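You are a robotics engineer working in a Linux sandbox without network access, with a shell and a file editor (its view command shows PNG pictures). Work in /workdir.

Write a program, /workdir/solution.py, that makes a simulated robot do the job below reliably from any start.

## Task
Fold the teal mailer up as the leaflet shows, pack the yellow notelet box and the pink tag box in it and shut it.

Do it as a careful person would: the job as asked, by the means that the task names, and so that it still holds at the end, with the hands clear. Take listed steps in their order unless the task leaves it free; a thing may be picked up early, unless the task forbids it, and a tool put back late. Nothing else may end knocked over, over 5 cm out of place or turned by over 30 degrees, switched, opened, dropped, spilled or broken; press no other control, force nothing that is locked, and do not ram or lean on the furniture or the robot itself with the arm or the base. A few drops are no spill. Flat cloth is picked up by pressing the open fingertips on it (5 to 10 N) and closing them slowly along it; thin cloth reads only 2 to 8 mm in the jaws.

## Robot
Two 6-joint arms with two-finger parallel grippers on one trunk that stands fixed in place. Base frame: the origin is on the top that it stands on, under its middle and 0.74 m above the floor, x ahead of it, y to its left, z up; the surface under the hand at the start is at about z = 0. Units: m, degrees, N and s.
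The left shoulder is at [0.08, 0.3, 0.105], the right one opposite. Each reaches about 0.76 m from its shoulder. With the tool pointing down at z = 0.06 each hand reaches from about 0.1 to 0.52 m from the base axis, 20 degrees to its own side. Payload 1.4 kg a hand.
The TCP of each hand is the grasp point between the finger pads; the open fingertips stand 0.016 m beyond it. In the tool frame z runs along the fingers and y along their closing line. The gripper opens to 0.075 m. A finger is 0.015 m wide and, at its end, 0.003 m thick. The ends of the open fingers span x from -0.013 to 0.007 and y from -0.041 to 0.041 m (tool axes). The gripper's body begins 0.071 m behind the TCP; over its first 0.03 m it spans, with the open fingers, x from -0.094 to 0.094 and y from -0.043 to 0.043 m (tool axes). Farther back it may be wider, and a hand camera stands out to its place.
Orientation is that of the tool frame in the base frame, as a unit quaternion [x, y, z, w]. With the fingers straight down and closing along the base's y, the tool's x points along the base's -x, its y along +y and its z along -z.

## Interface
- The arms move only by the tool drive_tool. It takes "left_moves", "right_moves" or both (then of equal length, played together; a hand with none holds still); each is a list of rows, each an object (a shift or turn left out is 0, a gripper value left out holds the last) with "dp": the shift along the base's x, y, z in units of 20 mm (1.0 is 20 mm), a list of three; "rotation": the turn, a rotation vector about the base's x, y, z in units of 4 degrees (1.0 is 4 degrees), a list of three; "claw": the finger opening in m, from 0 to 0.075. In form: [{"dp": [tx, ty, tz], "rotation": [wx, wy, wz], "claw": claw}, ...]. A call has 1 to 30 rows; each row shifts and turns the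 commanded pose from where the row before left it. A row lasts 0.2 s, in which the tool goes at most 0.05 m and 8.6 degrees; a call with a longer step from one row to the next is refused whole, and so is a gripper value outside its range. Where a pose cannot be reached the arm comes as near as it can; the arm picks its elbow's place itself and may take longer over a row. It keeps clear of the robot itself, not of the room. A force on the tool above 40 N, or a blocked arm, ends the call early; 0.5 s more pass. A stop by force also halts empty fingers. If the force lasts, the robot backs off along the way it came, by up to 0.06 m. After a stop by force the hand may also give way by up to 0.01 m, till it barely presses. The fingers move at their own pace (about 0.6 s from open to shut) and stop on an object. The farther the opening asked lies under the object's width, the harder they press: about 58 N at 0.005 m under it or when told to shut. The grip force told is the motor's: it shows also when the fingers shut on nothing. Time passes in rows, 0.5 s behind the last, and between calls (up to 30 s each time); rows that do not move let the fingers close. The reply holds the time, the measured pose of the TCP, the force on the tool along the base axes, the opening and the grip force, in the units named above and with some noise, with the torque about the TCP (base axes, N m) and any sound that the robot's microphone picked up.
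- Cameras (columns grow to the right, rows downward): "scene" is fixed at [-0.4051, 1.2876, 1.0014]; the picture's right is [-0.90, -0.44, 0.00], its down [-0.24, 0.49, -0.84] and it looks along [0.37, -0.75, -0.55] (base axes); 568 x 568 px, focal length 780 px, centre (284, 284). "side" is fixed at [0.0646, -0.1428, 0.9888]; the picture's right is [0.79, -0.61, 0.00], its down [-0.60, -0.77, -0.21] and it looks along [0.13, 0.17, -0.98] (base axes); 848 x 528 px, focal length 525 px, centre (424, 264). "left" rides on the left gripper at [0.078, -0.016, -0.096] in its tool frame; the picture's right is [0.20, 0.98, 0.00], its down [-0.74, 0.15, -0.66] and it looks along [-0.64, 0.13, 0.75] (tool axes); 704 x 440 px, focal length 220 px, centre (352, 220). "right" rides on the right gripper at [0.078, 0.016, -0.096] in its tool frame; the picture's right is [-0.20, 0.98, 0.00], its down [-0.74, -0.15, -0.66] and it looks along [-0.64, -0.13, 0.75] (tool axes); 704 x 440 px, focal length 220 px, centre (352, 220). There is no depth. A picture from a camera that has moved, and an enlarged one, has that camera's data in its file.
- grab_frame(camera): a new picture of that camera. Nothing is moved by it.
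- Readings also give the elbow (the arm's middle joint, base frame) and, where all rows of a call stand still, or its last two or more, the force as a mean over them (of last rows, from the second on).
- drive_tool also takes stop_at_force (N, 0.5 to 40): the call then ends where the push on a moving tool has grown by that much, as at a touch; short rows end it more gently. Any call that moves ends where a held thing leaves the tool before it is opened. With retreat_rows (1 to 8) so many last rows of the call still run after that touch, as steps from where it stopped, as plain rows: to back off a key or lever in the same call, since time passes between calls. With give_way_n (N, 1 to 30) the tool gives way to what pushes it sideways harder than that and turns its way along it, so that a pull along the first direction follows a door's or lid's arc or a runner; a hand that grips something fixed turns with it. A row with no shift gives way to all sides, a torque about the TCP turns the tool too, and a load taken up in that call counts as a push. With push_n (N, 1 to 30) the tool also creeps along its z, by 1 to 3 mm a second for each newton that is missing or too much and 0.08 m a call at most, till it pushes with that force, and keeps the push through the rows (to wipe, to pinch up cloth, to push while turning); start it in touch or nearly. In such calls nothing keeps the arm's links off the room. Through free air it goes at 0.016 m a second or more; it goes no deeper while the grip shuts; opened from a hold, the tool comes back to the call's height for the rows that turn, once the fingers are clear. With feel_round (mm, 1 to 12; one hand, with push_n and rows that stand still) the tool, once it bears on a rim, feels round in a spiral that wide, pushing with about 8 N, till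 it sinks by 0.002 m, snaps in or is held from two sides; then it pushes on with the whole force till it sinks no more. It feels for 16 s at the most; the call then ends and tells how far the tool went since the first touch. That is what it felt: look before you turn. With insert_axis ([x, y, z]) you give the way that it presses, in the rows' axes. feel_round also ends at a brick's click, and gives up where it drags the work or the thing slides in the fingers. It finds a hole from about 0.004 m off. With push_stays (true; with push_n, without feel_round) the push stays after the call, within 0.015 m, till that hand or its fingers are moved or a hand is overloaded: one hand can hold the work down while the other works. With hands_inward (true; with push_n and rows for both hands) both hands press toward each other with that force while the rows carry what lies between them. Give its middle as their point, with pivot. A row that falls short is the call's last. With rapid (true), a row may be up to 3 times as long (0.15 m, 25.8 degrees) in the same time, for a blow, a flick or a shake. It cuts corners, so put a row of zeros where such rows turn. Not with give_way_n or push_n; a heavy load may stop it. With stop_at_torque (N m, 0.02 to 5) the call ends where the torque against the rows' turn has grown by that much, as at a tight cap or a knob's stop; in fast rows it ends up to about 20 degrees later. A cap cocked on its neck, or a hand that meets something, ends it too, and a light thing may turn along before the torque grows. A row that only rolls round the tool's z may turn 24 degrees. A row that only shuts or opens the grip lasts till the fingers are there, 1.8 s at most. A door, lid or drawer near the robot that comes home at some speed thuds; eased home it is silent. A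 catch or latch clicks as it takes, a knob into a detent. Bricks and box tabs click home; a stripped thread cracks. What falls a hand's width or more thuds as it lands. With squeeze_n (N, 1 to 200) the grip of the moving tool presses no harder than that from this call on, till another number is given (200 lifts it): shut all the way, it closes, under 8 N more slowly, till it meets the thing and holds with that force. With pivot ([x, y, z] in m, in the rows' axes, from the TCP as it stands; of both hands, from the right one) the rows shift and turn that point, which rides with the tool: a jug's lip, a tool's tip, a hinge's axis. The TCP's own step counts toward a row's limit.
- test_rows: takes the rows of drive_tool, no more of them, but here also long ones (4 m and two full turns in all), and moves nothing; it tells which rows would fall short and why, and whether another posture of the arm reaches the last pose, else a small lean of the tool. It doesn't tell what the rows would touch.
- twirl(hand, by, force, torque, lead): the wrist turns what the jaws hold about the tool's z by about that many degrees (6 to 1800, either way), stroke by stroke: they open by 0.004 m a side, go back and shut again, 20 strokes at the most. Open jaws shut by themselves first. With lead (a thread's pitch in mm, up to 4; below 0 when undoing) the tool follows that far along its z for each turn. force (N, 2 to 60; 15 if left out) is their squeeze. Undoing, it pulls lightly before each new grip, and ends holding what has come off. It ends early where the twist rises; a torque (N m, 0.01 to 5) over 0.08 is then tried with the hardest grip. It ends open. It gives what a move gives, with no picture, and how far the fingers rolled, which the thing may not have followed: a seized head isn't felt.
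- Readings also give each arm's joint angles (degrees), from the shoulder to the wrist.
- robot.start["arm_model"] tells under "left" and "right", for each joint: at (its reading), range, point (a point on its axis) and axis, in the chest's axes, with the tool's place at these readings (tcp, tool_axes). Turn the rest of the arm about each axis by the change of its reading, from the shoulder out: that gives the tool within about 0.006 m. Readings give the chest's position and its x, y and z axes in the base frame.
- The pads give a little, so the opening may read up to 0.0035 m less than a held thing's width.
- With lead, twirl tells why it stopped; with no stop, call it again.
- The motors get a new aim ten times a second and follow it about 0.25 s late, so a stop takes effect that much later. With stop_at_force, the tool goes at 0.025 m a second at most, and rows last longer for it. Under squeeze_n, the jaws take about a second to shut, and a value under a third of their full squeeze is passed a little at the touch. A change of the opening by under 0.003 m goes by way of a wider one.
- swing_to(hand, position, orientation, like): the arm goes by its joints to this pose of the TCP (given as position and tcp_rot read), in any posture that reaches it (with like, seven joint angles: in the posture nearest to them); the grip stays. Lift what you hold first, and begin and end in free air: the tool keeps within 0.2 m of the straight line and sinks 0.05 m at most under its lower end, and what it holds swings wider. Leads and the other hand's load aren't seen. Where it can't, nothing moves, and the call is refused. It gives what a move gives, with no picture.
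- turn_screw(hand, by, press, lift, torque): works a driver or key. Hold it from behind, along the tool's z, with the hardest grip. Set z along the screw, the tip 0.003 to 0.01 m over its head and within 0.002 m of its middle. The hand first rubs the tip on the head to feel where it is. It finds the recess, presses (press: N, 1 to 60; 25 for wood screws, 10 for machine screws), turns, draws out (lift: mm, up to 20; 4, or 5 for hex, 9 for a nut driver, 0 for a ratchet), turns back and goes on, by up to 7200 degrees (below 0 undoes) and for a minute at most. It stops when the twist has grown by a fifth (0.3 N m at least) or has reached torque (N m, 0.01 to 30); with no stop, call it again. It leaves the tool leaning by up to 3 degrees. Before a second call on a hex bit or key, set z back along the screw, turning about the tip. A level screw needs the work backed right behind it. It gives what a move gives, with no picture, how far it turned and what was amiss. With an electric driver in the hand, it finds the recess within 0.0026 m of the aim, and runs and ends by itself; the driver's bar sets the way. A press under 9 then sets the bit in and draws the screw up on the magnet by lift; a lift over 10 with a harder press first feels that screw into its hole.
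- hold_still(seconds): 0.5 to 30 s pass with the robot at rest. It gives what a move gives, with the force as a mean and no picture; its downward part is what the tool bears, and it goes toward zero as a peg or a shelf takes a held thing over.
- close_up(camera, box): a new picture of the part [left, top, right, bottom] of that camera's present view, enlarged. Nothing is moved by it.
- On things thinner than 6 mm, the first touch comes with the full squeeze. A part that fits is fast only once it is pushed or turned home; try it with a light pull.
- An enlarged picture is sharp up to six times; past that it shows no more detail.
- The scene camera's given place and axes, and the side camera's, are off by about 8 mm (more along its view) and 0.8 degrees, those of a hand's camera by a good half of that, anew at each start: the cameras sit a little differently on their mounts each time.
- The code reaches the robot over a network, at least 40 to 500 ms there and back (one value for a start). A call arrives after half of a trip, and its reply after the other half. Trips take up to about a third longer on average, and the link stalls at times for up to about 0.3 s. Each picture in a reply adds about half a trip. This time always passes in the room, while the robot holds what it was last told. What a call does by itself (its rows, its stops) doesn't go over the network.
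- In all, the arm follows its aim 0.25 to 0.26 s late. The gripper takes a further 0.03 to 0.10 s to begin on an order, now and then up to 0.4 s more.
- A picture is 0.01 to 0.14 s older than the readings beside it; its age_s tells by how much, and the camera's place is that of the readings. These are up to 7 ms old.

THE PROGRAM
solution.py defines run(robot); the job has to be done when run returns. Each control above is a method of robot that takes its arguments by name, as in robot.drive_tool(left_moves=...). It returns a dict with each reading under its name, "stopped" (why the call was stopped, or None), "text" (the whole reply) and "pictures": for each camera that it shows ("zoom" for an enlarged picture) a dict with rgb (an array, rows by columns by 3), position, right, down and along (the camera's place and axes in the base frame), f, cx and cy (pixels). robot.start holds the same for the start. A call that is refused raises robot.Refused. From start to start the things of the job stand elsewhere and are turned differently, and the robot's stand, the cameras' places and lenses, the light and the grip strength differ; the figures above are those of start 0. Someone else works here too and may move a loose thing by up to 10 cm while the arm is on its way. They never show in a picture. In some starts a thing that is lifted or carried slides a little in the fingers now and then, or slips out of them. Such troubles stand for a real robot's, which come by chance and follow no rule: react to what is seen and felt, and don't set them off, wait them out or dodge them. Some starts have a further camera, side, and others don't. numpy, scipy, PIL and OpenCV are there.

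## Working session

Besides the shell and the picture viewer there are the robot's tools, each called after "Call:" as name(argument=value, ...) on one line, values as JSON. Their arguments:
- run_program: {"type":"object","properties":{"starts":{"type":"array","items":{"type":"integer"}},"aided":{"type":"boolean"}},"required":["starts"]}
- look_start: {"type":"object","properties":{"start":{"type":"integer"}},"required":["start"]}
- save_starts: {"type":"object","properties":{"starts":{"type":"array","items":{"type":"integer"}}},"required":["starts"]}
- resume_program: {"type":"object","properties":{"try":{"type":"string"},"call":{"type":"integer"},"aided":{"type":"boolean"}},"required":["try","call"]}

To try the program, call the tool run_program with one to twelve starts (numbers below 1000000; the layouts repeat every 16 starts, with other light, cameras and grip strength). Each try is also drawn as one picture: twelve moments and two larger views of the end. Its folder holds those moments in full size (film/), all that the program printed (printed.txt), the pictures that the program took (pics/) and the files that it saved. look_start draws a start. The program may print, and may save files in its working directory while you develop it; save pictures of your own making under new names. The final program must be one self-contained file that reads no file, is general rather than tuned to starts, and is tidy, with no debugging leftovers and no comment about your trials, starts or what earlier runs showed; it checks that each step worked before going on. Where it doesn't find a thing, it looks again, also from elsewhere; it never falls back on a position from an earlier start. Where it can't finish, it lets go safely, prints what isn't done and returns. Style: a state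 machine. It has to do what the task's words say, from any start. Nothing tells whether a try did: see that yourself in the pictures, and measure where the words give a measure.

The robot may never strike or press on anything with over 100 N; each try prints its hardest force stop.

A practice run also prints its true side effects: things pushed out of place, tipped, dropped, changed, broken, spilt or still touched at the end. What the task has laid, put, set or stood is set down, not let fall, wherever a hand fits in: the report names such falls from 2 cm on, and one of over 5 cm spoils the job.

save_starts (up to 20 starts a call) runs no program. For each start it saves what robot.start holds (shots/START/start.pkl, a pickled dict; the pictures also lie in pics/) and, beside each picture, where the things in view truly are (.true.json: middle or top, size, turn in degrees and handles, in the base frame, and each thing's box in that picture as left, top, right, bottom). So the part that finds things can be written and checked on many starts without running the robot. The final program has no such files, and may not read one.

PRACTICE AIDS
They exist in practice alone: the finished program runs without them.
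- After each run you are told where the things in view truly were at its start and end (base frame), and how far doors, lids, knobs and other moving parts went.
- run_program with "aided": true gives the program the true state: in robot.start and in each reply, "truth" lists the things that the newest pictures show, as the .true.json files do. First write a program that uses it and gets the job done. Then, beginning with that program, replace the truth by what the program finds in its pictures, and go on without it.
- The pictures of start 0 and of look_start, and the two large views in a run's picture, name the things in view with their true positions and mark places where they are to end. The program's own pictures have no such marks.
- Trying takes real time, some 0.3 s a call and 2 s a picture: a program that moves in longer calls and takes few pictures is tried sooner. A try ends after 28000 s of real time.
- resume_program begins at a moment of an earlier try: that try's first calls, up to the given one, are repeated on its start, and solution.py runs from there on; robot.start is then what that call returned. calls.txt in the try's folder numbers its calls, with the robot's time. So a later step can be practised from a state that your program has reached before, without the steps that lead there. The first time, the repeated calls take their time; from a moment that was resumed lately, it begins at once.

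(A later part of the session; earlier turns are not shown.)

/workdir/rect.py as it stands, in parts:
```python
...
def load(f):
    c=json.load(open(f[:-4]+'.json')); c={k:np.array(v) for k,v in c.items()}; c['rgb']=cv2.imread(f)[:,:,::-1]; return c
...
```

```bash
cd /workdir && cat src/h_sides.py src/i_pack.py src/j_lid.py src/k_shove.py
```

```text
# ---------------------------------------------------------------- side walls

def rocked(side, angle):
    """The motion that lifts this side of the mailer about the other side's lower edge."""
    pivot = -side * SIDE_FOLD * MM * EX
    R = turn(EY, -side * angle)
    return pose(pivot - R @ pivot, R)


def wall_grip(side, inward=0.0, z=17):
    """The jaws astride a side wall, leaning so that the palm is just over it."""
    return at((side * (85 - inward), 28, z), tool(side, 0, 51, 90))


class Sides(Walls):
    """Rolls the side strips over the ears."""

    def hold_back_wall(self, side):
        """By its ear on this side, stands the back wall up and bears on the floor. Returns the grip."""
        hand, wall = HAND_AT[side], self.folds["back wall"]
        self.pinch(hand, self.ear_grip(side, 135, wall))
        angles = np.r_[np.arange(wall, 86, 3), 86, 86, 86]
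        grips = [self.ear_grip(side, 135, a, np.interp(a, (wall, 86), (90, 87))) for a in angles]
        self.trace(hand, grips, push=np.outer(np.interp(angles, (wall, 86), (3, 6)), -EZ))
        self.folds["back wall"] = 88
        return grips[-1]

    def roll_path(self, side, count=4):
        """Poses, openings and forces with which one finger rolls the strip over and the other comes to back it."""
        outer, top, inner = strip_names(side)
        poses, claws, forces = [], [], []
        # the angles of the outer wall, its top and the inner wall, the way out along it, tilt, opening and force
        for angle, rim, liner, reach, tilt, claw, force in between(
                [(5, 0, 0, 195, 42, 0, 0), (18, 3, 3, 195, 42, 0, 1), (40, 7, 6, 190, 38, 0, 1), (65, 7, 6, 186, 28, 10, 1),
                 (88, 10, 8, 182, 28, 45, 2), (92, 30, 10, 180, 28, 55, 3), (92, 75, 10, 184, 28, 58, 2),
                 (92, 95, 20, 189, 24, 58, 3), (92, 95, 40, 194, 14, 48, 2), (91, 93, 56, 200, 3, 39, 1)], count):
            T = panel_poses({outer: angle, top: rim, inner: liner})[inner]
            lean = np.interp(angle, (15, 85), (-8, 50))
            point = carry(T, np.array([side * reach, np.interp(angle, (15, 85), (5, 26)), 0]) * MM) / MM
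            poses.append(at(point, tool(side, tilt, lean, 90), -side * EX, claw * MM))
            claws.append(claw * MM)
            forces.append(force * T[:3, 2])
        return poses, claws, forces

    def roll_strip(self, side, grip, release):
        """The other hand rocks the mailer by its grip, so that a finger gets under the strip."""
        hand, holder = HAND_AT[side], HAND_AT[-side]
        poses, claws, forces = self.roll_path(side)
        clicks = self.body.clicks
        under = tool(side, 42, -8, 90)
        self.travel(hand, at((side * 228, 5, 14), under), 0.0)
        self.trace(holder, [rocked(side, a) @ grip for a in (2, 4, 6, 8, 10, 10)], push=-2 * EZ)
        self.note("rocked", holder)
        self.slide(hand, at((side * 195, 5, 10), under), speed=0.01)
        self.trace(holder, [rocked(side, a) @ grip for a in (8, 6, 4, 2, 0, 0)], push=np.outer((2, 3, 4, 5, 7, 7), -EZ))
        self.note("under", hand)
        self.trace(hand, poses[:28], claws[:28], forces[:28])
        self.note("curled", hand)
        release()
        self.note("released", hand)
        openings = np.array([36, 34, 28, 22, 16, 10, 4, 0])
        self.trace(hand, poses[28:] + [wall_grip(side, max(0, w - 10) / 2) for w in openings],
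                     np.r_[claws[28:], openings * MM], np.r_[forces[28:], np.zeros((len(openings), 3))], still=3)
        self.note(f"shut {self.body.arms[hand].width}", hand)
        snug = self.body.arms[hand].width + 0.0007
        for force in (24, 27):
            if self.body.clicks > clicks:
                break
            self.trace(hand, [wall_grip(side)] * 5, [0.013] * 2 + [snug] * 3)
            self.trace(hand, [wall_grip(side, z=z) for z in (15, 13, 11, 9, 9, 9, 9, 9)], still=2, point=PALM_EDGE,
                       push=np.outer((0.1, 0.2, 0.3, 0.4, 0.6, 0.8, 1, 1), -force * EZ))
            self.note(f"pressed {self.body.arms[hand].width}", hand)
        self.trace(hand, [wall_grip(side, z=13)] * 4, [snug] * 3 + [0], still=2)
        self.folds.update(zip(strip_names(side), (90, 81, 98)))

    def leave_wall(self, side):
        self.leave(HAND_AT[side], (0, -20, 35), (0, -15, 35), claw=0.034)


# ---------------------------------------------------------------- the two boxes

BOXES = {"yellow notelet box": np.array([100, 56, 17]) * MM, "pink tag box": np.array([85, 46, 17]) * MM}
GRASP_FORCE = 25.0


def box_plate(name, T):
    size = BOXES[name]
    return T, np.array([(1, 1), (-1, 1), (-1, -1), (1, -1)]) * size[:2] / 2, size[2]


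class Packing(Sides):
    """Picks the boxes up across their width and sets them down."""

    def move_plan(self, name, goals):
        """The roomiest hand, grasp and goal for taking a box from where it lies to one of the goals."""
        lies = self.room.plates[name][0]
        plates = [plate for other, plate in self.room.plates.items() if other not in BOXES] + self.card(names=TALL)
        half_turn = pose(R=turn(EZ, 180))

        def room(hand, T, opening):
            stances = self.room.stances(hand, [T, shifted(T, 0.075 * EZ)], opening)
            return self.room.gap(stances, plates, [self.room.now(partner(hand))])

        plans = []
        for hand in HANDS:
            for tilt in (10, 0, 20, 32):
                G = at((0, 0, 4), tool(1, tilt))
                start, first = best_of([lies, lies @ half_turn], lambda T: room(hand, T @ G, WIDE))
                if first > 0:
                    goal, second = best_of([T for goal in goals for T in (goal, goal @ half_turn)],
                                           lambda T: room(hand, T @ G, BOXES[name][1] + 0.008))
                    plans.append((min(first, ROOMY) + min(second, ROOMY), min(first, second), hand, G, start, goal))
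        if not plans:
            raise Trouble(f"the {name} is out of reach")
        return max(plans, key=lambda plan: plan[0])[1:]

    def move_box(self, name, goals):
        room, hand, G, start, goal = self.move_plan(name, goals)
        self.note(f"{hand} room {room * 1000:.0f} tilt {np.degrees(np.arccos(-G[2, 2])):.0f}")
        width = BOXES[name][1]
        taken, put = inverse(self.place) @ start @ G, inverse(self.place) @ goal @ G
        self.travel(hand, shifted(taken, 0.045 * EZ), WIDE)
        self.slide(hand, taken, speed=0.01, still=1)
        self.trace(hand, [taken] * 5, np.linspace(WIDE, width - 0.008, 5), still=2)
        self.note(f"grasp {self.body.arms[hand].width}", hand)
        del self.room.plates[name]
        self.slide(hand, shifted(taken, 0.085 * EZ))
        over = shifted(put, (0.09 - put[2, 3] + G[2, 3]) * EZ)
        _, corners, height = box_plate(name, goal)
        arm = self.body.arms[hand]
        arm.load = np.c_[carry(inverse(G), np.c_[0.85 * corners, [height / 2] * 4]), [0.6 * height] * 4]
        self.travel(hand, over)
        arm.load = Arm.load
        self.note(f"over {self.body.arms[hand].width}", hand)
        self.slide(hand, shifted(put, 0.012 * EZ), speed=0.012)
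        self.trace(hand, [shifted(put, z * MM * EZ) for z in (9, 6, 3, 1, -1, -2)], still=1)
        self.note("down", hand)
        self.room.plates[name] = box_plate(name, goal)
        self.leave(hand, (0, 0, 75 - 1000 * goal[2, 3]), claw=width + 0.009)

    def pack(self, name):
        height = CARD * MM + sum(size[2] for size in list(BOXES.values())[:list(BOXES).index(name)])
        self.move_box(name, [self.place @ pose((0, 0.001, height))])


# ---------------------------------------------------------------- the lid

AJAR = 40


def lid_pose(lean, wall=85):
    """Where the lid has gone from the flat blank when it leans forward by this angle from upright."""
    return panel_poses({"back wall": wall, "lid": lean + 90 - wall})["lid"]


def wing_grip(side, u=54, front=3.0, rear=0.0, s=50, way=25):
    """The jaws astride the lid's side, their tips at these heights (mm) over its outer face."""
    return shifted(grip_on(side * u, LID_FOLD + s, 90 - side * (90 - way), -side), (front + rear - CARD) / 2 * MM * EZ)


def ridge_grip(lean, tuck, r, s):
    """The right hand astride the tuck flap's fold, its fingertips r and s (mm) from it: its pose and opening."""
    lid = lid_pose(lean)
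    front = carry(lid @ about("tuck flap", tuck), np.array([15, TUCK_FOLD + r, 0]) * MM)
    rear = carry(lid, np.array([15, TUCK_FOLD - s, 0]) * MM)
    across = rear - front
    R = tool(1, 40, np.degrees(np.arctan2(across[2], across[1])))
    return at((front + rear) / 2 / MM, R), np.linalg.norm(across) - 0.002


def backstop(v, z=35):
    return at((18, v, z), tool(-1, 52, -8))


class Lid(Packing):
    """Folds the wings and the tuck flap and shuts the lid."""

    def hold_lid(self, side):
        """Pinches the upright lid across its flat wing. Returns the grip on the flat blank."""
        grip = wing_grip(side, 60)
        self.pinch(HAND_AT[side], panel_poses(self.folds)["lid"] @ grip)
        return grip

    def roll_wing(self, side, held):
        """One finger rolls the wing over, the other comes behind the lid, and they pinch the two together."""
        hand = HAND_AT[side]

        def lid():
            return self.here(partner(hand)) @ inverse(held)

        # the way out, the heights of the two fingertips, and the force inward and forward
        stages = np.array([(110, -28, -28, 0, 0), (108, -4, -6, 0, 1), (106, 16, -4, 1, 4), (98, 27, -6, 2, 3),
                           (80, 31, -9, 3, 1), (60, 28, -11, 2, -1), (54, 15, -7, 0, -1), (54, 1.5, 1.5, 0, 0)])
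        self.travel(hand, lid() @ wing_grip(side, *stages[0, :3]), 0.0)
        for first, last in ((0, 2), (2, 3), (3, 5), (5, 7)):
            steps, T = between(stages[first:last + 1], 4), lid()
            self.trace(hand, [T @ wing_grip(side, *step[:3]) for step in steps], (steps[:, 1] - steps[:, 2]) * MM,
                       np.c_[-side * steps[:, 3], np.zeros(len(steps)), steps[:, 4]] @ T[:3, :3].T)
            self.note(f"{last} {np.round(carry(inverse(lid()), self.tip(hand, -EY) * MM) / MM)}", hand)
        self.trace(hand, [lid() @ wing_grip(side)] * 2, [0, 0], still=1)
        self.note(f"width {self.body.arms[hand].width}", hand)
        self.folds[wing_name(side)] = 172
        return inverse(lid()) @ self.here(hand)

    def leave_lid(self, side):
        hand = HAND_AT[side]
        self.withdraw(hand, -100 * self.here(hand)[:3, 2], claw=0.04)

    def fold_wings(self):
        """Each hand holds the lid while the other folds its wing; then both bring the wings into the mailer."""
        right = self.roll_wing(1, self.hold_lid(-1))
        self.leave_lid(-1)
        self.slide("right", lid_pose(-5) @ right, speed=0.004)
        grips = {"left": self.roll_wing(-1, right), "right": right}
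        self.run({hand: [lid_pose(lean) @ G for lean in range(-5, AJAR + 1, 3)] for hand, G in grips.items()},
                 pushes={hand: -1.5 * EZ for hand in HANDS})
        self.folds["lid"] = AJAR + 5
        self.leave_lid(1)
        self.folds[wing_name(1)] = 100
        return grips["left"]

    def roll_tuck(self, held):
        """One finger rolls the tuck flap over until the jaws are astride its fold."""
        lid, R = lid_pose(AJAR), ridge_grip(AJAR, 115, 38, 42)[0][:3, :3]

        def moved():
            return self.here("left") @ inverse(lid @ held)

        def finger(angle, over=2):
            """Its pose, opening and force at an angle of the flap."""
            flap = lid @ about("tuck flap", angle)
            radius, claw, force = (np.interp(angle, (0, 15, 50, 75, 95, 116), values) for values in (
                (42, 42, 41, 39, 38, 38), (40, 46, 60, 66, 60, 44), (2, 7, 6, 4, 3, 2)))
            point = carry(flap, np.array([15, TUCK_FOLD + radius, -over]) * MM) / MM
            return moved() @ at(point, R, -EY, claw * MM), claw * MM, force * flap[:3, 2]

        self.travel("right", finger(0, 25)[0], 0.04)
        self.slide("right", finger(0)[0], speed=0.008)
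        angle = 0
        for _ in range(7):
            goal = min(angle + 32, 116)
            poses, claws, forces = zip(*[finger(a) for a in np.linspace(angle, goal, 7)[1:]])
            self.trace("right", poses, claws, forces)
            _, along, over = carry(inverse(moved() @ lid), self.tip("right", -EY) * MM) / MM
            angle = np.degrees(np.arctan2(over, along - TUCK_FOLD))
            self.note(f"tuck {angle:.0f} r {np.hypot(over, along - TUCK_FOLD):.0f}", "right")
            if goal == 116:
                break
        if angle < 90:
            raise Trouble("the tuck flap did not fold")
        hinge = carry(lid, LID_FOLD * MM * EY)
        shift = carry(moved(), hinge) - hinge
        self.place = self.place @ flat_pose(shift[0], shift[1], yaw_of(moved()))
        self.folds["tuck flap"] = 108
        self.leave_lid(-1)
        self.folds[wing_name(-1)] = 100

    def shut_lid(self):
        """Against the left hand behind the mailer, the right one steers the flap in and presses the lid home."""
        self.travel("left", backstop(97, 45), 0.0)
        self.slide("left", backstop(81), speed=0.008)
        self.trace("left", [backstop(v) for v in (78, 75, 73, 71, 70, 70)], push=np.outer((0, 1, 2, 2, 3, 3), -EY))
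        self.note("backed", "left")
        poses, claws = zip(*[ridge_grip(*step) for step in between(
            [(AJAR, 115, 38, 42), (52, 115, 38, 44), (62, 113, 36, 46), (68, 108, 30, 46), (75, 102, 23, 46)], 4)])
        self.trace("right", poses, claws, [(0, 2, -4)] * len(poses), still=1)
        self.note("entered", "right")
        self.withdraw("left", (0, 15, 0), (-50, 10, 50))
        # the height of the rear fingertip, the lean, the opening and the force
        steps = between([(76, 14, 46, 3), (72, 2, 58, 4), (66, -8, 58, 5), (60, -11, 58, 7), (59, -11, 58, 9)], 3)
        self.trace("right", [at((15, 0, z), tool(1, 40, lean), EY, claw * MM) for z, lean, claw, _ in steps],
                   steps[:, 2] * MM, np.outer(steps[:, 3], -EZ), still=1)
        self.note("pressed", "right")
        self.wait(15)
        self.withdraw("right", (0, 0, 50))
        self.folds.update({"lid": 95, "tuck flap": 85})

    def square_up(self):
        """Presses the front and back walls toward each other until they stay upright."""
        def finger(end, v, z=35):
            return at((5 * end, v * end, z), tool(-end, 55, -8 * end))

        def both(steps):
            return {HAND_AT[-end]: [finger(end, v) for v in steps] for end in ENDS}

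        for end in (1, -1):
            self.travel(HAND_AT[-end], finger(end, 90, 45), 0.0)
        steps = 85, 80, 76, 73, 70, 68, 66, 64, 63, 63
        force = np.interp(steps, (63, 72), (5, 0))
        self.run(both(steps), pushes={HAND_AT[-end]: np.outer(force, -end * EY) for end in ENDS}, still=1)
        self.wait(20)
        self.run(both((66, 72, 80, 90)))
        for hand in HANDS:
            self.leave(hand)


# ---------------------------------------------------------------- sliding the flat blank

MIDDLE = np.array([0, 0.054, 0])             # its centre of weight
OUTLINE = np.array([np.r_[a + share * (b - a), 0] for panel in PANELS.values()
                    for a, b in zip(panel.corners, np.roll(panel.corners, -1, 0)) for share in (0, 0.5)])
SQUEEZE, SCRAPE = 3.5, 1.5                   # N with which the fingertips bear on the edges and on the table


def facing_nooks():
    """Pairs of inside corners that face each other: where a fingertip sits (mm) and the way it comes from."""
    rear, fore, waist, neck = (143, 63, 9, 10), (143, -63, 9, -10), (97, 118, 17, 6), (84, 223, 11, 9)
    notch = 0, -110, 0, -16
    pairs = [(rear, fore), (waist, waist), (waist, fore), (neck, fore), (neck, waist), (waist, notch), (rear, notch),
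             (fore, fore), (rear, rear)]
    return [np.array([a, b]) * [[side, 1] * 2, [-side, 1] * 2] for pair in pairs for a, b in {pair, pair[::-1]}
            for side in SIDES]


def slide_path(start, goal, swivel):
    """Places from one to another; the blank's middle is there early, while it still turns by the swivel (radians)."""
    first, last = carry(start, MIDDLE), carry(goal, MIDDLE)
    shifts, turns = np.linalg.norm(last - first) / 0.025, abs(swivel) / 0.16
    count = int(max(shifts, turns)) + 1
    return [flat_pose(*(first + min(1, k / (int(shifts) + 1)) * (last - first))[:2], yaw_of(start) + k / count * swivel)
            @ pose(-MIDDLE) for k in range(count + 1)]


def remoteness(place, goal):
    """The turn between two places in radians, and as much for each 0.25 m between them."""
    return abs(yaw_of(inverse(place) @ goal)) + 4 * np.linalg.norm(carry(place, MIDDLE) - carry(goal, MIDDLE))


class Shoving(Lid):
    """Takes the flat blank between a fingertip of each hand and slides it over the table."""

    def blank_gap(self, places, plates):
        balls = np.vstack([np.c_[carry(place, OUTLINE), np.zeros(len(OUTLINE))] for place in places])
        return min([ROOMY] + [plate_gap(balls, *plate) for plate in plates])

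    def on_table(self, points):
        return np.all((self.table[0] <= points[..., :2]) & (points[..., :2] <= self.table[1]))

    def nook_options(self, hand, nook, other, places):
        """For each way to hold the hand: its pose in the nook, and its stances as far as it can go along."""
        out = unit(np.r_[nook[:2] - other[:2], 0])
        options = []
        for roll in (90, -90):
            for tilt in (12, 0, 22):
                T = at(np.r_[nook[:2], 0], tool(1, tilt, 0, roll, np.degrees(np.arctan2(out[1], out[0]))))
                first = self.stances(hand, [shifted(T, np.r_[nook[2:], z] * MM) for z in (40, 0)], place=places[0])
                if self.room.gap(first, self.things()) < 0.006:
                    continue
                stances = []
                for place in places:
                    stance = self.stances(hand, [T], 0, -SQUEEZE * out, place)
                    if not self.on_table((place @ T)[:3, 3]) or self.room.gap(stance, self.things()) < 0.008:
                        break
                    stances += stance
                options.append((T, stances))
                if len(stances) in (0, len(places)):
                    break
        return options

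    def best_hold(self, places):
        """The nooks and hand poses that take the blank farthest along these places: how far, and their least gap."""
        clear = min(0.008, self.blank_gap(places[:1], self.things()) - 0.002)
        places = places[:([self.blank_gap([place], self.things()) > clear for place in places] + [False]).index(False)]
        holds = [(0, 0, None, None)]
        for nooks in facing_nooks():
            if (self.place[:3, :2] @ unit(nooks[0, :2] - nooks[1, :2]))[1] < 0.2:
                continue
            lefts = self.nook_options("left", nooks[0], nooks[1], places)
            rights = self.nook_options("right", nooks[1], nooks[0], places) if lefts else []
            for (left, these), (right, those) in [(a, b) for a in lefts for b in rights]:
                gaps = [a.gap_to(b) for a, b in zip(these, those)] + [0]
                count = next(k for k, apart in enumerate(gaps) if apart < 0.015)
                holds.append((count, min(gaps[:count], default=0), nooks, (left, right)))
        return max(holds, key=lambda hold: hold[:2])

    def shove_plan(self, goal):
        """The hold and the way that leave the least to do. Where the table is narrow, it turns nearer the robot."""
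        swivel = yaw_of(inverse(self.place) @ goal)
        swivels = [swivel] + [swivel - np.sign(swivel) * 2 * np.pi] * int(abs(swivel) > 2.2)
        plans = []
        for nearer in (0, 0.04, 0.08):
            for swivel in swivels:
                places = slide_path(self.place, shifted(goal, -nearer * EX), swivel)
                count, _, nooks, seats = self.best_hold(places)
                if count > 1:
                    plans.append((remoteness(places[count - 1], goal), nooks, seats, places[:count]))
            if any(plan[0] < max(0.1, remoteness(self.place, goal) - 1.2) for plan in plans):
                break
        if not plans:
            raise Trouble("the hands find no hold on the flat mailer")
        return min(plans, key=lambda plan: plan[0])[1:]

    def skim(self, hand, poses):
        """Forces that keep a fingertip at the table: none downward where its friction would dig it in."""
        arm, forces = self.body.arms[hand], []
        for T, step in zip(poses, np.gradient([carry(T, TIP_POINT) for T in poses], axis=0)):
            J = np.array([arm.torques(arm.reach(self.place @ T)[0], axis) for axis in self.place[:3, :3].T])
            give = J / STIFFNESS @ J[2]
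            going = step / (np.linalg.norm(step) + 0.0005)
            bearing = SCRAPE * np.clip(1 - 2 * give @ going / give[2], -0.6, 1)
            forces.append(max(bearing, 0) * 0.7 * going - bearing * EZ)
        return np.array(forces)

    def shove(self, goal):
        nooks, seats, places = self.shove_plan(goal)
        self.note(f"room {nooks[:, :2].tolist()} {len(places)} to {np.round(places[-1][:2, 3], 3).tolist()} {np.degrees(yaw_of(places[-1])):.0f}")
        ways = np.c_[nooks[:, 2:], (0, 0)] * MM
        inward = np.outer((-1, 1), unit(np.r_[nooks[0, :2] - nooks[1, :2], 0]))
        moves = [inverse(self.place) @ place for place in self.body.line(places[0], places[1:], 0.009, 3.2)]
        paths, pushes = {}, {}
        for hand, seat, way, push in zip(HANDS, seats, ways, SQUEEZE * inward):
            self.press(hand, shifted(seat, way - 0.001 * EZ), 2.5, 0.0, 0.035)
            seat = shifted(seat, np.clip(self.tip(hand)[2], -3, 3) * MM * EZ)
            paths[hand] = [shifted(seat, share * way) for share in np.linspace(1, 0, 7)] + [M @ seat for M in moves]
            squeeze = np.vstack([np.outer((0, 0, 0.1, 0.3, 0.5, 0.8, 1), push), [M[:3, :3] @ push for M in moves]])
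            pushes[hand] = squeeze + self.skim(hand, paths[hand])
        try:
            self.run(paths, pushes=pushes, still=1)
            self.place = places[-1]
            self.note("shoved", "left")
        finally:
            self.run({hand: [shifted(self.here(hand), (0.4 * way + z * EZ) * (z > 0)) for z in (0, 0.004, 0.015, 0.03, 0.05)]
                      for hand, way in zip(HANDS, ways)}, leeway=0.03)
```

```bash
cd /workdir && cat job.py lab.py solution.py d5.py vd.py dry.py off.py
```

```text
from lab import *
Base=[c for c in (globals().get(n) for n in ('Shoving','Lid')) if c][0]
class Dev(Base):
    def __init__(s,robot,state=None):
        if state is None: super().__init__(robot); s.fixed={k:v for k,v in robot.start['pictures'].items() if k not in HANDS}; s.T={}
        else:
            S=pickle.load(open(state if state.startswith('/') else f'/workdir/runs/{state}','rb')); b,S=restore(robot,S)
            s.robot=robot; s.body=b; s.room=Room(b); s.fixed=b.fixed; s.place=S.get('B',np.eye(4)); s.folds=S.get('folds',{n:0. for n in PANELS}); s.room.plates=S.get('plates',{}); s.T=S.get('T',{})
        take=s.body.take
        def spy(r):
            odd={k:v for k,v in r.items() if not k.startswith(('left','right','chest')) and k not in ('clock','text','stopped','pictures','truth','stops so far')}
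            if odd: print('   ',f"{r['clock']:.0f}s",odd)
            elif 'click' in r['text'] or 'thud' in r['text']: print('   ',[l for l in r['text'].split('\n') if 'click' in l or 'thud' in l])
            return take(r)
        s.body.take=spy
        s.cam='side' if 'side' in s.fixed else 'scene'; s.grab(robot.start)
    def grab(s,reply):
        T=truth(reply); s.T.update(T); s.seen=set(T)
        if 'mailer' in T:
            m=T['mailer']; y0=np.radians(m['yaw']); s.tilt=m['tilt']; y=y0
            P=[(PANELS[k].pivot[:2],T[k]['pivot'][:2]) for k in ('front wall','back wall','left outer wall','right outer wall') if k in T]+[((0,0),m['centre'][:2])]
            if len(P)>2 and m['tilt']<2:
                a,c=np.array(P).transpose(1,0,2); a0=a-a.mean(0); c0=c-c.mean(0)
                y=np.arctan2((a0[:,0]*c0[:,1]-a0[:,1]*c0[:,0]).sum(),(a0*c0).sum()); y=y0+np.clip((y-y0+np.pi)%(2*np.pi)-np.pi,-.009,.009)
            s.Bt=flat_pose(*m['centre'][:2],y)
    def true_folds(s): return {k:v['now'] for k,v in s.T.items() if 'now' in v and k in s.seen}
    def snap(s,half=0.16,p=(0,0,0.04),cam=None):
        cam=cam or s.cam; c=s.fixed[cam]; X=carry(inverse(camera_pose(c)),carry(s.place,p)); u,v=project(c,X); h=c['f']*half/X[2]; H,W=c['rgb'].shape[:2]
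        r=s.robot.close_up(camera=cam,box=[max(0,int(u-h*1.2)),max(0,int(v-h)),min(W,int(u+h*1.2)),min(H,int(v+h))]); s.grab(r)
    def look(s,t='look',**k):
        s.snap(**k); s.note(t,fresh=False); s.sync()
    def sync(s):
        s.place=s.Bt; s.folds.update(s.true_folds())
        for n in ('yellow notelet box','pink tag box'):
            if n in s.T: t=s.T[n]; s.room.plates[n]=(flat_pose(*t['centre'][:2],np.radians(t['yaw'])),np.array([[1,1],[-1,1],[-1,-1],[1,-1]])*t['size'][:2]/2,0.017)
        if 'mailer leaflet' in s.T:
            t=s.T['mailer leaflet']; w,d,h=t['size']
            s.room.plates['leaflet']=(flat_pose(*t['centre'][:2],np.radians(t['yaw']))@pose((0,0,h/2),turn(EX,np.degrees(np.arctan2(h,d)))),np.array([[1,1],[-1,1],[-1,-1],[1,-1]])*[w/2,np.hypot(d,h)/2],0.004)
    def note(s,t,h=None,fresh=True):
        if fresh: s.grab(s.body.reply)
        d=inverse(s.place)@s.Bt
        f={''.join(w[0] for w in k.split())+('t' if k.endswith('top') else 'g' if k.endswith('wing') else ''):round(v) for k,v in s.true_folds().items() if abs(v)>2.5}
        f={k:v for k,v in f.items() if getattr(s,'last',{}).get(k)!=v or not fresh}; s.last={**getattr(s,'last',{}),**f}
        print(f"{s.body.reply['clock']:.0f}s",t,'|',' '.join(f'{k}{v}' for k,v in f.items()),f'B {d[0,3]*1000:.0f},{d[1,3]*1000:.0f},{np.degrees(yaw_of(d)):.0f}'+(f' tilt{s.tilt}' if s.tilt else ''),*((np.round(s.tip(h)).astype(int),np.round(s.place[:3,:3].T@s.body.arms[h].force).astype(int)) if h else ()))
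    def keep(s,name='state.pkl'):
        s.body.fixed=s.fixed; s.wait(0.5); keep(s.body,name,B=s.place,folds=s.folds,plates=s.room.plates,T=s.T); print('kept',name,s.body.reply['clock'])
    def steps(s,hand,poses,forces=None,claws=None,n=4,half=0.09,p=None,pics=True):
        for k in range(0,len(poses),n):
            s.trace(hand,poses[k:k+n],None if claws is None else claws[k:k+n],None if forces is None else forces[k:k+n]); s.grab(s.body.reply)
            want=(poses[min(k+n,len(poses))-1]@np.r_[TIP_POINT,1])[:3]*1000
            if pics: s.snap(half,p if p is not None else want/1000)
            s.note(f'{k} {np.round(want).astype(int)}',hand,fresh=True if not pics else False) if False else (s.note(f'{k} {np.round(want).astype(int)}',hand))
    def rec(s,cam,tag=''):
        r=s.robot.grab_frame(camera=cam); s.grab(r); s.nrec=getattr(s,'nrec',0)+1
        pickle.dump(dict(cam=cam,tag=tag,picture=r['pictures'][cam],arms={h:a.__dict__ for h,a in s.body.arms.items()},T={k:s.T[k] for k in s.T},seen=s.seen,B=s.Bt,place=s.place,folds=s.folds),open(f'rec{s.nrec:03d}.pkl','wb'))
        return r['pictures'][cam]
    def chunked(s,n=4,least=15):
        run=s.run
        def piece(paths,claws=None,pushes=None,**k):
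            N=max(len(p) for p in paths.values())
            if N<least or len(paths)<2: return run(paths,claws,pushes,**k)
            for a in range(0,N,n):
                try: run({h:p[a:a+n] for h,p in paths.items()},None,{h:f[a:a+n] for h,f in (pushes or {}).items()})
                finally:
                    print(a,*[(np.round((s.body.where(h)@np.r_[TIP_POINT,1]-s.place@p[min(a+n,N)-1]@np.r_[TIP_POINT,1])[:3]*1000).astype(int).tolist(),np.round(s.body.arms[h].force).astype(int).tolist()) for h,p in paths.items()])
        s.run=piece
import sys,pickle,glob,json,os
DEV=True
for f in sorted(glob.glob('/workdir/src/*.py')): exec(compile(open(f).read(),f,'exec'))
np.set_printoptions(suppress=True,linewidth=200,precision=1)
import vis
DOWN=np.diag([-1.,1,-1])
def aim(z,x):
    z=unit(z); x=unit(np.array(x,float)-z*np.dot(x,z)); return np.stack([x,np.cross(z,x),z],1)
def truth(reply): return {t['name'].replace('teal mailer','').strip() or 'mailer':t for t in reply['truth']}
def mailer_truth(reply):
    m=truth(reply)['mailer']; return flat_pose(*m['centre'][:2],np.radians(m['yaw']))
def angles(reply): return {k:v['now'] for k,v in truth(reply).items() if 'now' in v and abs(v['now'])>0.5}
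def zoom(b,cam,P,half):
    c=b.fixed[cam]; X=carry(inverse(camera_pose(c)),P); u,v=project(c,X); h=c['f']*half/X[2]; H,W=c['rgb'].shape[:2]
    return b.robot.close_up(camera=cam,box=[max(0,int(u-h*1.2)),max(0,int(v-h)),min(W,int(u+h*1.2)),min(H,int(v+h))])['pictures']['zoom']
def views(b,h,B):
    arm=b.arms[h]; out=[]
    c=carry(B,(0,0.03,0)); d=unit((c-arm.foot)*[1,1,0]); s=np.cross(EZ,d)
    for fw,sd,z,tilt,lean,roll in [(-.02,0,.13,10,0,0),(0,.04,.07,20,-15,70),(0,-.04,.07,20,15,-70),(.03,0,.05,8,0,20),(0,0,.06,50,0,85),(-.04,0,.06,15,25,0),(0,0,.06,50,0,-85),(0.02,0,.09,15,-25,-20)]:
        R=turn(s,-tilt)@turn(d,lean)@turn(EZ,roll)@aim(-EZ,-d)
        out.append(pose(c+fw*d+sd*s+z*EZ,R))
    return out
def calibrate(b,h,B):
    from scipy.optimize import least_squares
    arm=b.arms[h]; D=[]
    for k,V in enumerate(views(b,h,B)):
        if k==0: b.swing(h,V)
        else:
            why=b.follow({h:b.line(b.where(h),[V],0.03)},{h:0.0},{},1)
            if why: print(why); b.swing(h,b.where(h))
        c=b.picture(h); q,_=arm.solve(camera_pose(c)@inverse(arm.mount),arm.q)
        M,n,m,sd=vis.fit(c,inverse(arm.true_pose(q)@arm.true_mount())@B)
        if n<40: print('poor',k,n); continue
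        D.append((q,arm.heading.copy(),B@inverse(M)@inverse(arm.mount)))
        def res(x):
            arm.error=ERROR_MEAN+x*ERROR_SPREAD
            return np.r_[np.concatenate([gap(arm.true_pose(q,s)@arm.true_mount()@inverse(arm.mount),T)/([0.0007]*3+[0.004]*3) for q,s,T in D]),x]
        o=least_squares(res,(arm.error-ERROR_MEAN)/ERROR_SPREAD); r=res(o.x)
    print(h,'cal rms mm',r[:-27].reshape(-1,6)[:,:3].std()*0.7,'off',np.degrees(arm.error[OFFSET]),arm.error[BASE]*1000,arm.error[MOUNT][:3]*1000)
    return D
def keep(b,name,**extra):
    pickle.dump(dict(arms={h:a.__dict__ for h,a in b.arms.items()},fixed=b.fixed,**extra),open(name,'wb'))
def restore(robot,name):
    S=name if isinstance(name,dict) else pickle.load(open(name,'rb')); b=Body.__new__(Body); b.robot=robot; b.arms={}
    for h in HANDS: b.arms[h]=Arm.__new__(Arm); b.arms[h].__dict__.update(S['arms'][h])
    b.fixed=S['fixed']; b.clicks=0; b.reply=robot.start; return b,S
def fresh(robot):
    b=Body(robot); b.fixed={k:v for k,v in robot.start['pictures'].items() if k not in HANDS}; return b
TIPP=TIP_POINT
def sd(a): return np.sin(np.radians(a))
def cd(a): return np.cos(np.radians(a))
import sys; sys.path.insert(0,'/workdir')
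from job import *
def perch(arm,az,r,z,tilt,roll):
    s=-np.sign(arm.foot[1]); Z=turn(EZ,s*az)
    return pose(arm.foot+Z@EX*r+z*EZ,Z@turn(EY,-tilt)@turn(EZ,s*roll)@facing(-EZ,-EX))
SURVEY=[(0,.17,.17,22,0),(-10,.17,.15,10,-100),(20,.18,.16,20,70),(75,.2,.15,15,30)]
def survey(j):
  for h in HANDS: j.body.swing(h,perch(j.body.arms[h],*SURVEY[0]))
  for h in HANDS:
    for P in SURVEY:
      j.travel(h,inverse(j.place)@perch(j.body.arms[h],*P),0.0); j.wait(.5); j.rec(h,'survey')
    if h=='left': j.rest(h)
def go(j):
  j.look(half=.3)
  P=np.vstack([carry(j.place,OUTLINE)[:,:2],[[0,-.4],[0.1,.4]]]); j.table=P.min(0),P.max(0)+.008
  goal=flat_pose(.18,0,-np.pi/2)
  for k in range(5):
    if remoteness(j.place,goal)<.2: break
    j.shove(goal); j.look(half=.3)
def run(robot):
  j=Dev(robot); j.sync(); survey(j)
from vd import *
import time
for run in sys.argv[1:]:
    R=recs(run)[:8]; W={h:white_point([r['picture'] for r in R if r['cam']==h]) for h in HANDS}; V=[]
    for r in R:
        A=arms_of(r); a=A[r['cam']]; q,_=a.solve(camera_pose(r['picture'])@inverse(a.mount),a.q)
        V.append(View(r['picture'],W[r['cam']],a.true_pose(q),a.true_mount(),np.vstack([Stance(b,b.q,b.width).true for b in A.values()])))
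    t=time.time(); m=table_map(V,'teal',0.003); P=best_places(m,[p.corners for p in PANELS.values()],range(0,360,5),3); t1=time.time()-t
    B=R[0]['B']; d=inverse(B)@P[0]; print(run,np.round(d[:2,3]*1000),round(np.degrees(yaw_of(d))),len(P),round(t1,1),end=' | ')
    plates=[(P[0],p.corners,.003) for p in PANELS.values()]
    for v in V:
        f=Fit([v],'teal',lambda x:plates,[],ROUGH,(36,30,20,12,8,5,4,3)); print(f'{f.hits}/{f.wanted}',end=' ')
    print(round(time.time()-t-t1,1))
"vision dev helpers"
from off import *
from scipy.optimize import least_squares
def recs(run): return [pickle.load(open(f,'rb')) for f in sorted(glob.glob(glob.glob(f'runs/{run}*')[0]+'/rec*.pkl'))]
def arms_of(r):
    A={}
    for h in HANDS: A[h]=Arm.__new__(Arm); A[h].__dict__.update(r['arms'][h])
    return A
def draw(fit,name=None,scale=1):
    ims=[]
    for v,c in zip(fit.views,fit.cameras):
        im=np.ascontiguousarray(v.picture['rgb'][:,:,::-1]).copy(); i,p,s,n=v.outline(fit.plates,c); e=v.edges(fit.colour,s,n,3)
        for a,b in zip(s,e): cv2.circle(im,tuple(int(t) for t in a),1,(0,255,255) if abs(b)<1.5 else (0,0,255),-1)
        ims.append(im)
    im=np.hstack(ims)
    if name: cv2.imwrite(name,im)
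    return im
"dry run: kinematics only, prints tight gaps"
from off import *
import inspect
class F: start={'truth':[],'clock':0}
class Dry(Dev):
    LIM=0.010
    def run(s,paths,claws=None,pushes=None,still=0,leeway=0,point=TIP_POINT):
        who='/'.join(f.function for f in inspect.stack()[1:5] if f.function not in ('trace','<module>','slide'))
        for h,path in paths.items():
            arm=s.body.arms[h]; q=arm.q; worst={}
            for k,T in enumerate(path):
                q,miss=arm.reach(s.place@T,q)
                if miss>1e-3: print('   UNREACH',who,h,k); raise Trouble('reach')
                if claws and h in claws: c=np.atleast_1d(claws[h]); arm.claw=arm.width=float(c[min(k,len(c)-1)])
                f=np.zeros(3)
                if pushes and h in pushes: p=np.atleast_2d(pushes[h]); f=s.place[:3,:3]@p[min(k,len(p)-1)]
                S=Stance(arm,q,arm.width,f); o=s.room.now(partner(h))
                d=dict(slack=S.slack*2e-3,table=(S.true[FINGERS:,2]-S.true[FINGERS:,3]).min(),post=min(post_gap(b) for b in (S.true,S.told)),
                  base=min(base_gap(b[:HAND],arm.foot*m) for b in (S.true,S.told) for m in (1,np.array([1,-1,1]))),upper=ball_gap(S.told[:HAND],S.told[UPPER_ARM])-.003,arm=S.gap_to(o)-.003)
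                for n,p in s.room.plates.items(): d[n]=plate_gap(S.true,*p)
                for n,p in zip(PANELS,s.card()): 
                    d['P:'+n]=plate_gap(S.true[FINGERS:],*p)+.004
                    if s.fingers or 'travel' in who: d['f:'+n]=plate_gap(S.true[:FINGERS],*p)+.006
                for n,v in d.items():
                    if v<s.LIM and v<worst.get(n,(9,))[0]: worst[n]=(v,k)
            arm.q=q; arm.aim=q+arm.torques(q,f)/STIFFNESS
            if worst: print('  ',who,h,len(path),' '.join(f'{n}={v*1000:.0f}@{k}' for n,(v,k) in worst.items()))
    fingers=False
    def wait(s,t): pass
    def note(s,*a,**k):
        if "room" in a[0]: print(a[0])
    def look(s,*a,**k): pass
    def snap(s,*a,**k): pass
    def keep(s,*a,**k): pass
    def rest(s,h):
        arm=s.body.arms[h]
        if np.abs(gap(s.body.where(h),rest_pose(arm))).max()>0.03: s.travel(h,inverse(s.place)@rest_pose(arm))
def dry(state):
    j=Dry(F,state); return j
"offline planning checks with a fake robot"
from job import *
class Fake:
    def __init__(s,n): s.start=pickle.load(open(f'shots/{n}/start.pkl','rb')); s.start['truth']=[t for c in ('scene','side','left','right') if os.path.exists(f'shots/{n}/pics/000_{c}.true.json') for t in json.load(open(f'shots/{n}/pics/000_{c}.true.json'))['things']]
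def make(n):
    j=Dev(Fake(n)); j.sync(); return j
if __name__=='__main__':
    import time
    for n in range(16):
        j=make(n); t=time.time(); print(n,end=' ')
        try: j.front_lift_plan()
        except Trouble as e: print(e)
        j.folds['front wall']=70; p=j.back_fold_plan(j.place); print('    back',round(p[0]*1000),p[1],round(time.time()-t,1))
def terms(j,S,plates=(),others=()):
    if S is None: return 'unreach'
    d=dict(slack=min(s.slack for s in S)*1e-3,table=min((s.true[FINGERS:,2]-s.true[FINGERS:,3]).min() for s in S),post=min(post_gap(b) for s in S for b in (s.true,s.told)),
      base=min(base_gap(b[:HAND],s.arm.foot*m) for s in S for b in (s.true,s.told) for m in (1,np.array([1,-1,1]))),upper=min(ball_gap(s.told[:HAND],s.told[UPPER_ARM])-.003 for s in S))
    if len(plates): d['card']=min(plate_gap(np.vstack([s.true for s in S]),*p) for p in plates)
    if others: d['arm']=min(s.gap_to(o) for s in S for o in others)
    return ' '.join(f'{k}{v*1000:.0f}' for k,v in d.items() if v<0.02) or 'ok'
def climb(f,x0,lo,hi,n=250,w=0.0,seed=0):
    "maximise f (m) with a small pull toward x0"
    rng=np.random.default_rng(seed); x0,lo,hi=(np.array(a,float) for a in (x0,lo,hi)); sc=lambda x:f(x)-w*np.abs((x-x0)/(hi-lo+1e-9)).mean()
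    x=x0.copy(); b=sc(x)
    for k in range(n):
        y=np.clip(x+rng.normal(size=len(x))*(hi-lo)*0.25*(1-k/n+.1)*(rng.random(len(x))<0.45),lo,hi).round(); s=sc(y)
        if s>b: x,b=y,s
    return x,round(f(x)*1000)
Wn=lambda *n:[k for k in PANELS if any(w in k for w in n)]
```

```bash
cd /workdir && cat exp_062.py | head -60; cat kc.sh; cat d2.py; cat m.py | head -30; python -c "
import json
for t in json.load(open('shots/0/pics/000_scene.true.json'))['things']:
    if 'leaflet' in t['name'] or 'box' in t['name']: print(t)
"
```

```text
import sys; sys.path.insert(0,'/workdir')
from job import *
def go(j):
  j.folds.update({'lid':47,'tuck flap':105})
  stop=lambda v,z=35: at((18,v-3,z),tool(-1,52,-8))
  j.travel('left',stop(100,45),0.0); j.slide('left',stop(84),speed=.008)
  j.trace('left',[stop(v) for v in (81,78,76,74,73,73)],push=np.outer((0,1,2,2,3,3),-EY),still=1); j.note('stop','left')
  S=between([(40,115,38,42),(52,115,38,44),(62,113,36,46),(68,108,30,46),(74,102,23,46)],4)
  for k in range(0,16,4):
    P=[ridge_grip(1,*s,u=15) for s in S[k:k+4]]
    j.squeeze('right',[p[0] for p in P],[p[1]-0.002 for p in P],[(0,2,-4)]*4); j.snap(.13,(0,0,.07)); j.note(f'{S[k+3]}','right')
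  rear=j.tip('right',EY); print(rear)
  S=between([(rear[2],30,44,4),(rear[2]-4,25,70,5),(61,10,70,8),(59,5,70,12)],4)
  j.squeeze('right',[at((rear[0],rear[1],z),tool(1,40,l),EY,o*MM) for z,l,o,f in S],S[:,2]*MM,np.outer(S[:,3],-EZ),still=2)
  j.snap(.13,(0,0,.07)); j.note('pressed','right'); j.withdraw('left',(0,15,0),(-30,0,50)); j.wait(20); j.note('held','right')
  j.withdraw('right',(0,0,50)); j.look('off',half=.12); j.wait(20); j.look('later',half=.12)
def run(robot): go(Dev(robot,'060_start6/s10.pkl'))
#!/bin/bash
# kept states of a run with their call numbers
d=$(ls -d runs/$1*); grep kept $d/printed.txt | while read a n t; do awk -v t=$t -v n=$n '$4=="hold_still" && ($2-t)^2<0.05 {print n,$1}' $d/calls.txt; done | tr '\n' ';'; echo
from off import *
import time
for n in [int(a) for a in sys.argv[1:]]:
    j=make(n); t=time.time()
    P=np.vstack([carry(j.place,OUTLINE)[:,:2],[[0,-.4],[0.1,.4]]]+[carry(T,np.c_[c,0*c[:,0]])[:,:2] for T,c,_ in j.things()])
    j.table=P.min(0),P.max(0)+.008
    for b in BOXES: j.room.plates.pop(b,None)
    for x in np.arange(min(.18,j.table[1][0]-.125),.09,-.01):
        goal=flat_pose(x,0,-np.pi/2)
        if j.blank_gap([goal],j.things())>.012: break
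    print(n,'x',round(x,2),'table',np.round(j.table[1][0],2),end=' ')
    for k in range(6):
        g=gap(j.place,goal)
        if np.linalg.norm(g[:3])<.02 and abs(g[5])<.15: break
        try: nooks,seats,places=j.shove_plan(goal)
        except Trouble as e: print(e,end=''); break
        j.place=places[-1]; print('|',nooks[:,:2].tolist(),np.round(j.place[:2,3]*1000).astype(int),round(np.degrees(yaw_of(j.place))),end=' ')
    t1=time.time()-t; p=j.handle_plan(); print('handle',round(p[0]*1000),p[1],round(t1))
#!/usr/bin/env python3
# montage: m.py run [pattern] [cols] [width] [first] [last]
import sys,glob
from PIL import Image,ImageDraw
run=glob.glob(f'runs/{sys.argv[1]}*')[0]; pat=sys.argv[2] if len(sys.argv)>2 else 'zoom'
cols=int(sys.argv[3]) if len(sys.argv)>3 else 3; w=int(sys.argv[4]) if len(sys.argv)>4 else 450
fs=sorted(glob.glob(f'{run}/film/*.png')) if pat=='film' else [f for f in sorted(glob.glob(f'{run}/pics/*.png')+glob.glob(f'{run}/*.jpg')) if any(p in f.split('/')[-1] for p in pat.split(',')) and '/000_' not in f]
if len(sys.argv)>5: fs=fs[int(sys.argv[5]):int(sys.argv[6]) if len(sys.argv)>6 else None]
ims=[]
for f in fs:
    im=Image.open(f).convert('RGB')
    if 'zoom' in f and im.width>im.height*1.3: m=(im.width-int(im.height*1.25))//2; im=im.crop((m,0,im.width-m,im.height))
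    im=im.resize((w,int(im.height*w/im.width)),Image.LANCZOS); ImageDraw.Draw(im).text((3,3),f.split('/')[-1],fill=(255,255,0)); ims.append(im)
h=max(i.height for i in ims); W=Image.new('RGB',(w*min(cols,len(ims)),h*((len(ims)-1)//cols+1)))
for k,im in enumerate(ims): W.paste(im,((k%cols)*w,(k//cols)*h))
W.save('v/a.png'); print(len(ims),W.size)
{'name': 'yellow notelet box', 'centre': [0.249, 0.361, 0.009], 'size': [0.1, 0.056, 0.017], 'yaw': -37.0, 'tilt': 0, 'foot_top_z': [0.0, 0.017], 'box': [164, 390, 211, 437]}
{'name': 'pink tag box', 'centre': [0.207, -0.167, 0.009], 'size': [0.085, 0.046, 0.017], 'yaw': -45.0, 'tilt': 0, 'foot_top_z': [0.0, 0.017], 'box': [307, 270, 338, 297]}
{'name': 'mailer leaflet', 'centre': [0.577, 0.103, 0.133], 'size': [0.42, 0.193, 0.265], 'yaw': -78.0, 'tilt': 0, 'foot_top_z': [0.0, 0.265], 'box': [40, 160, 196, 366]}
```

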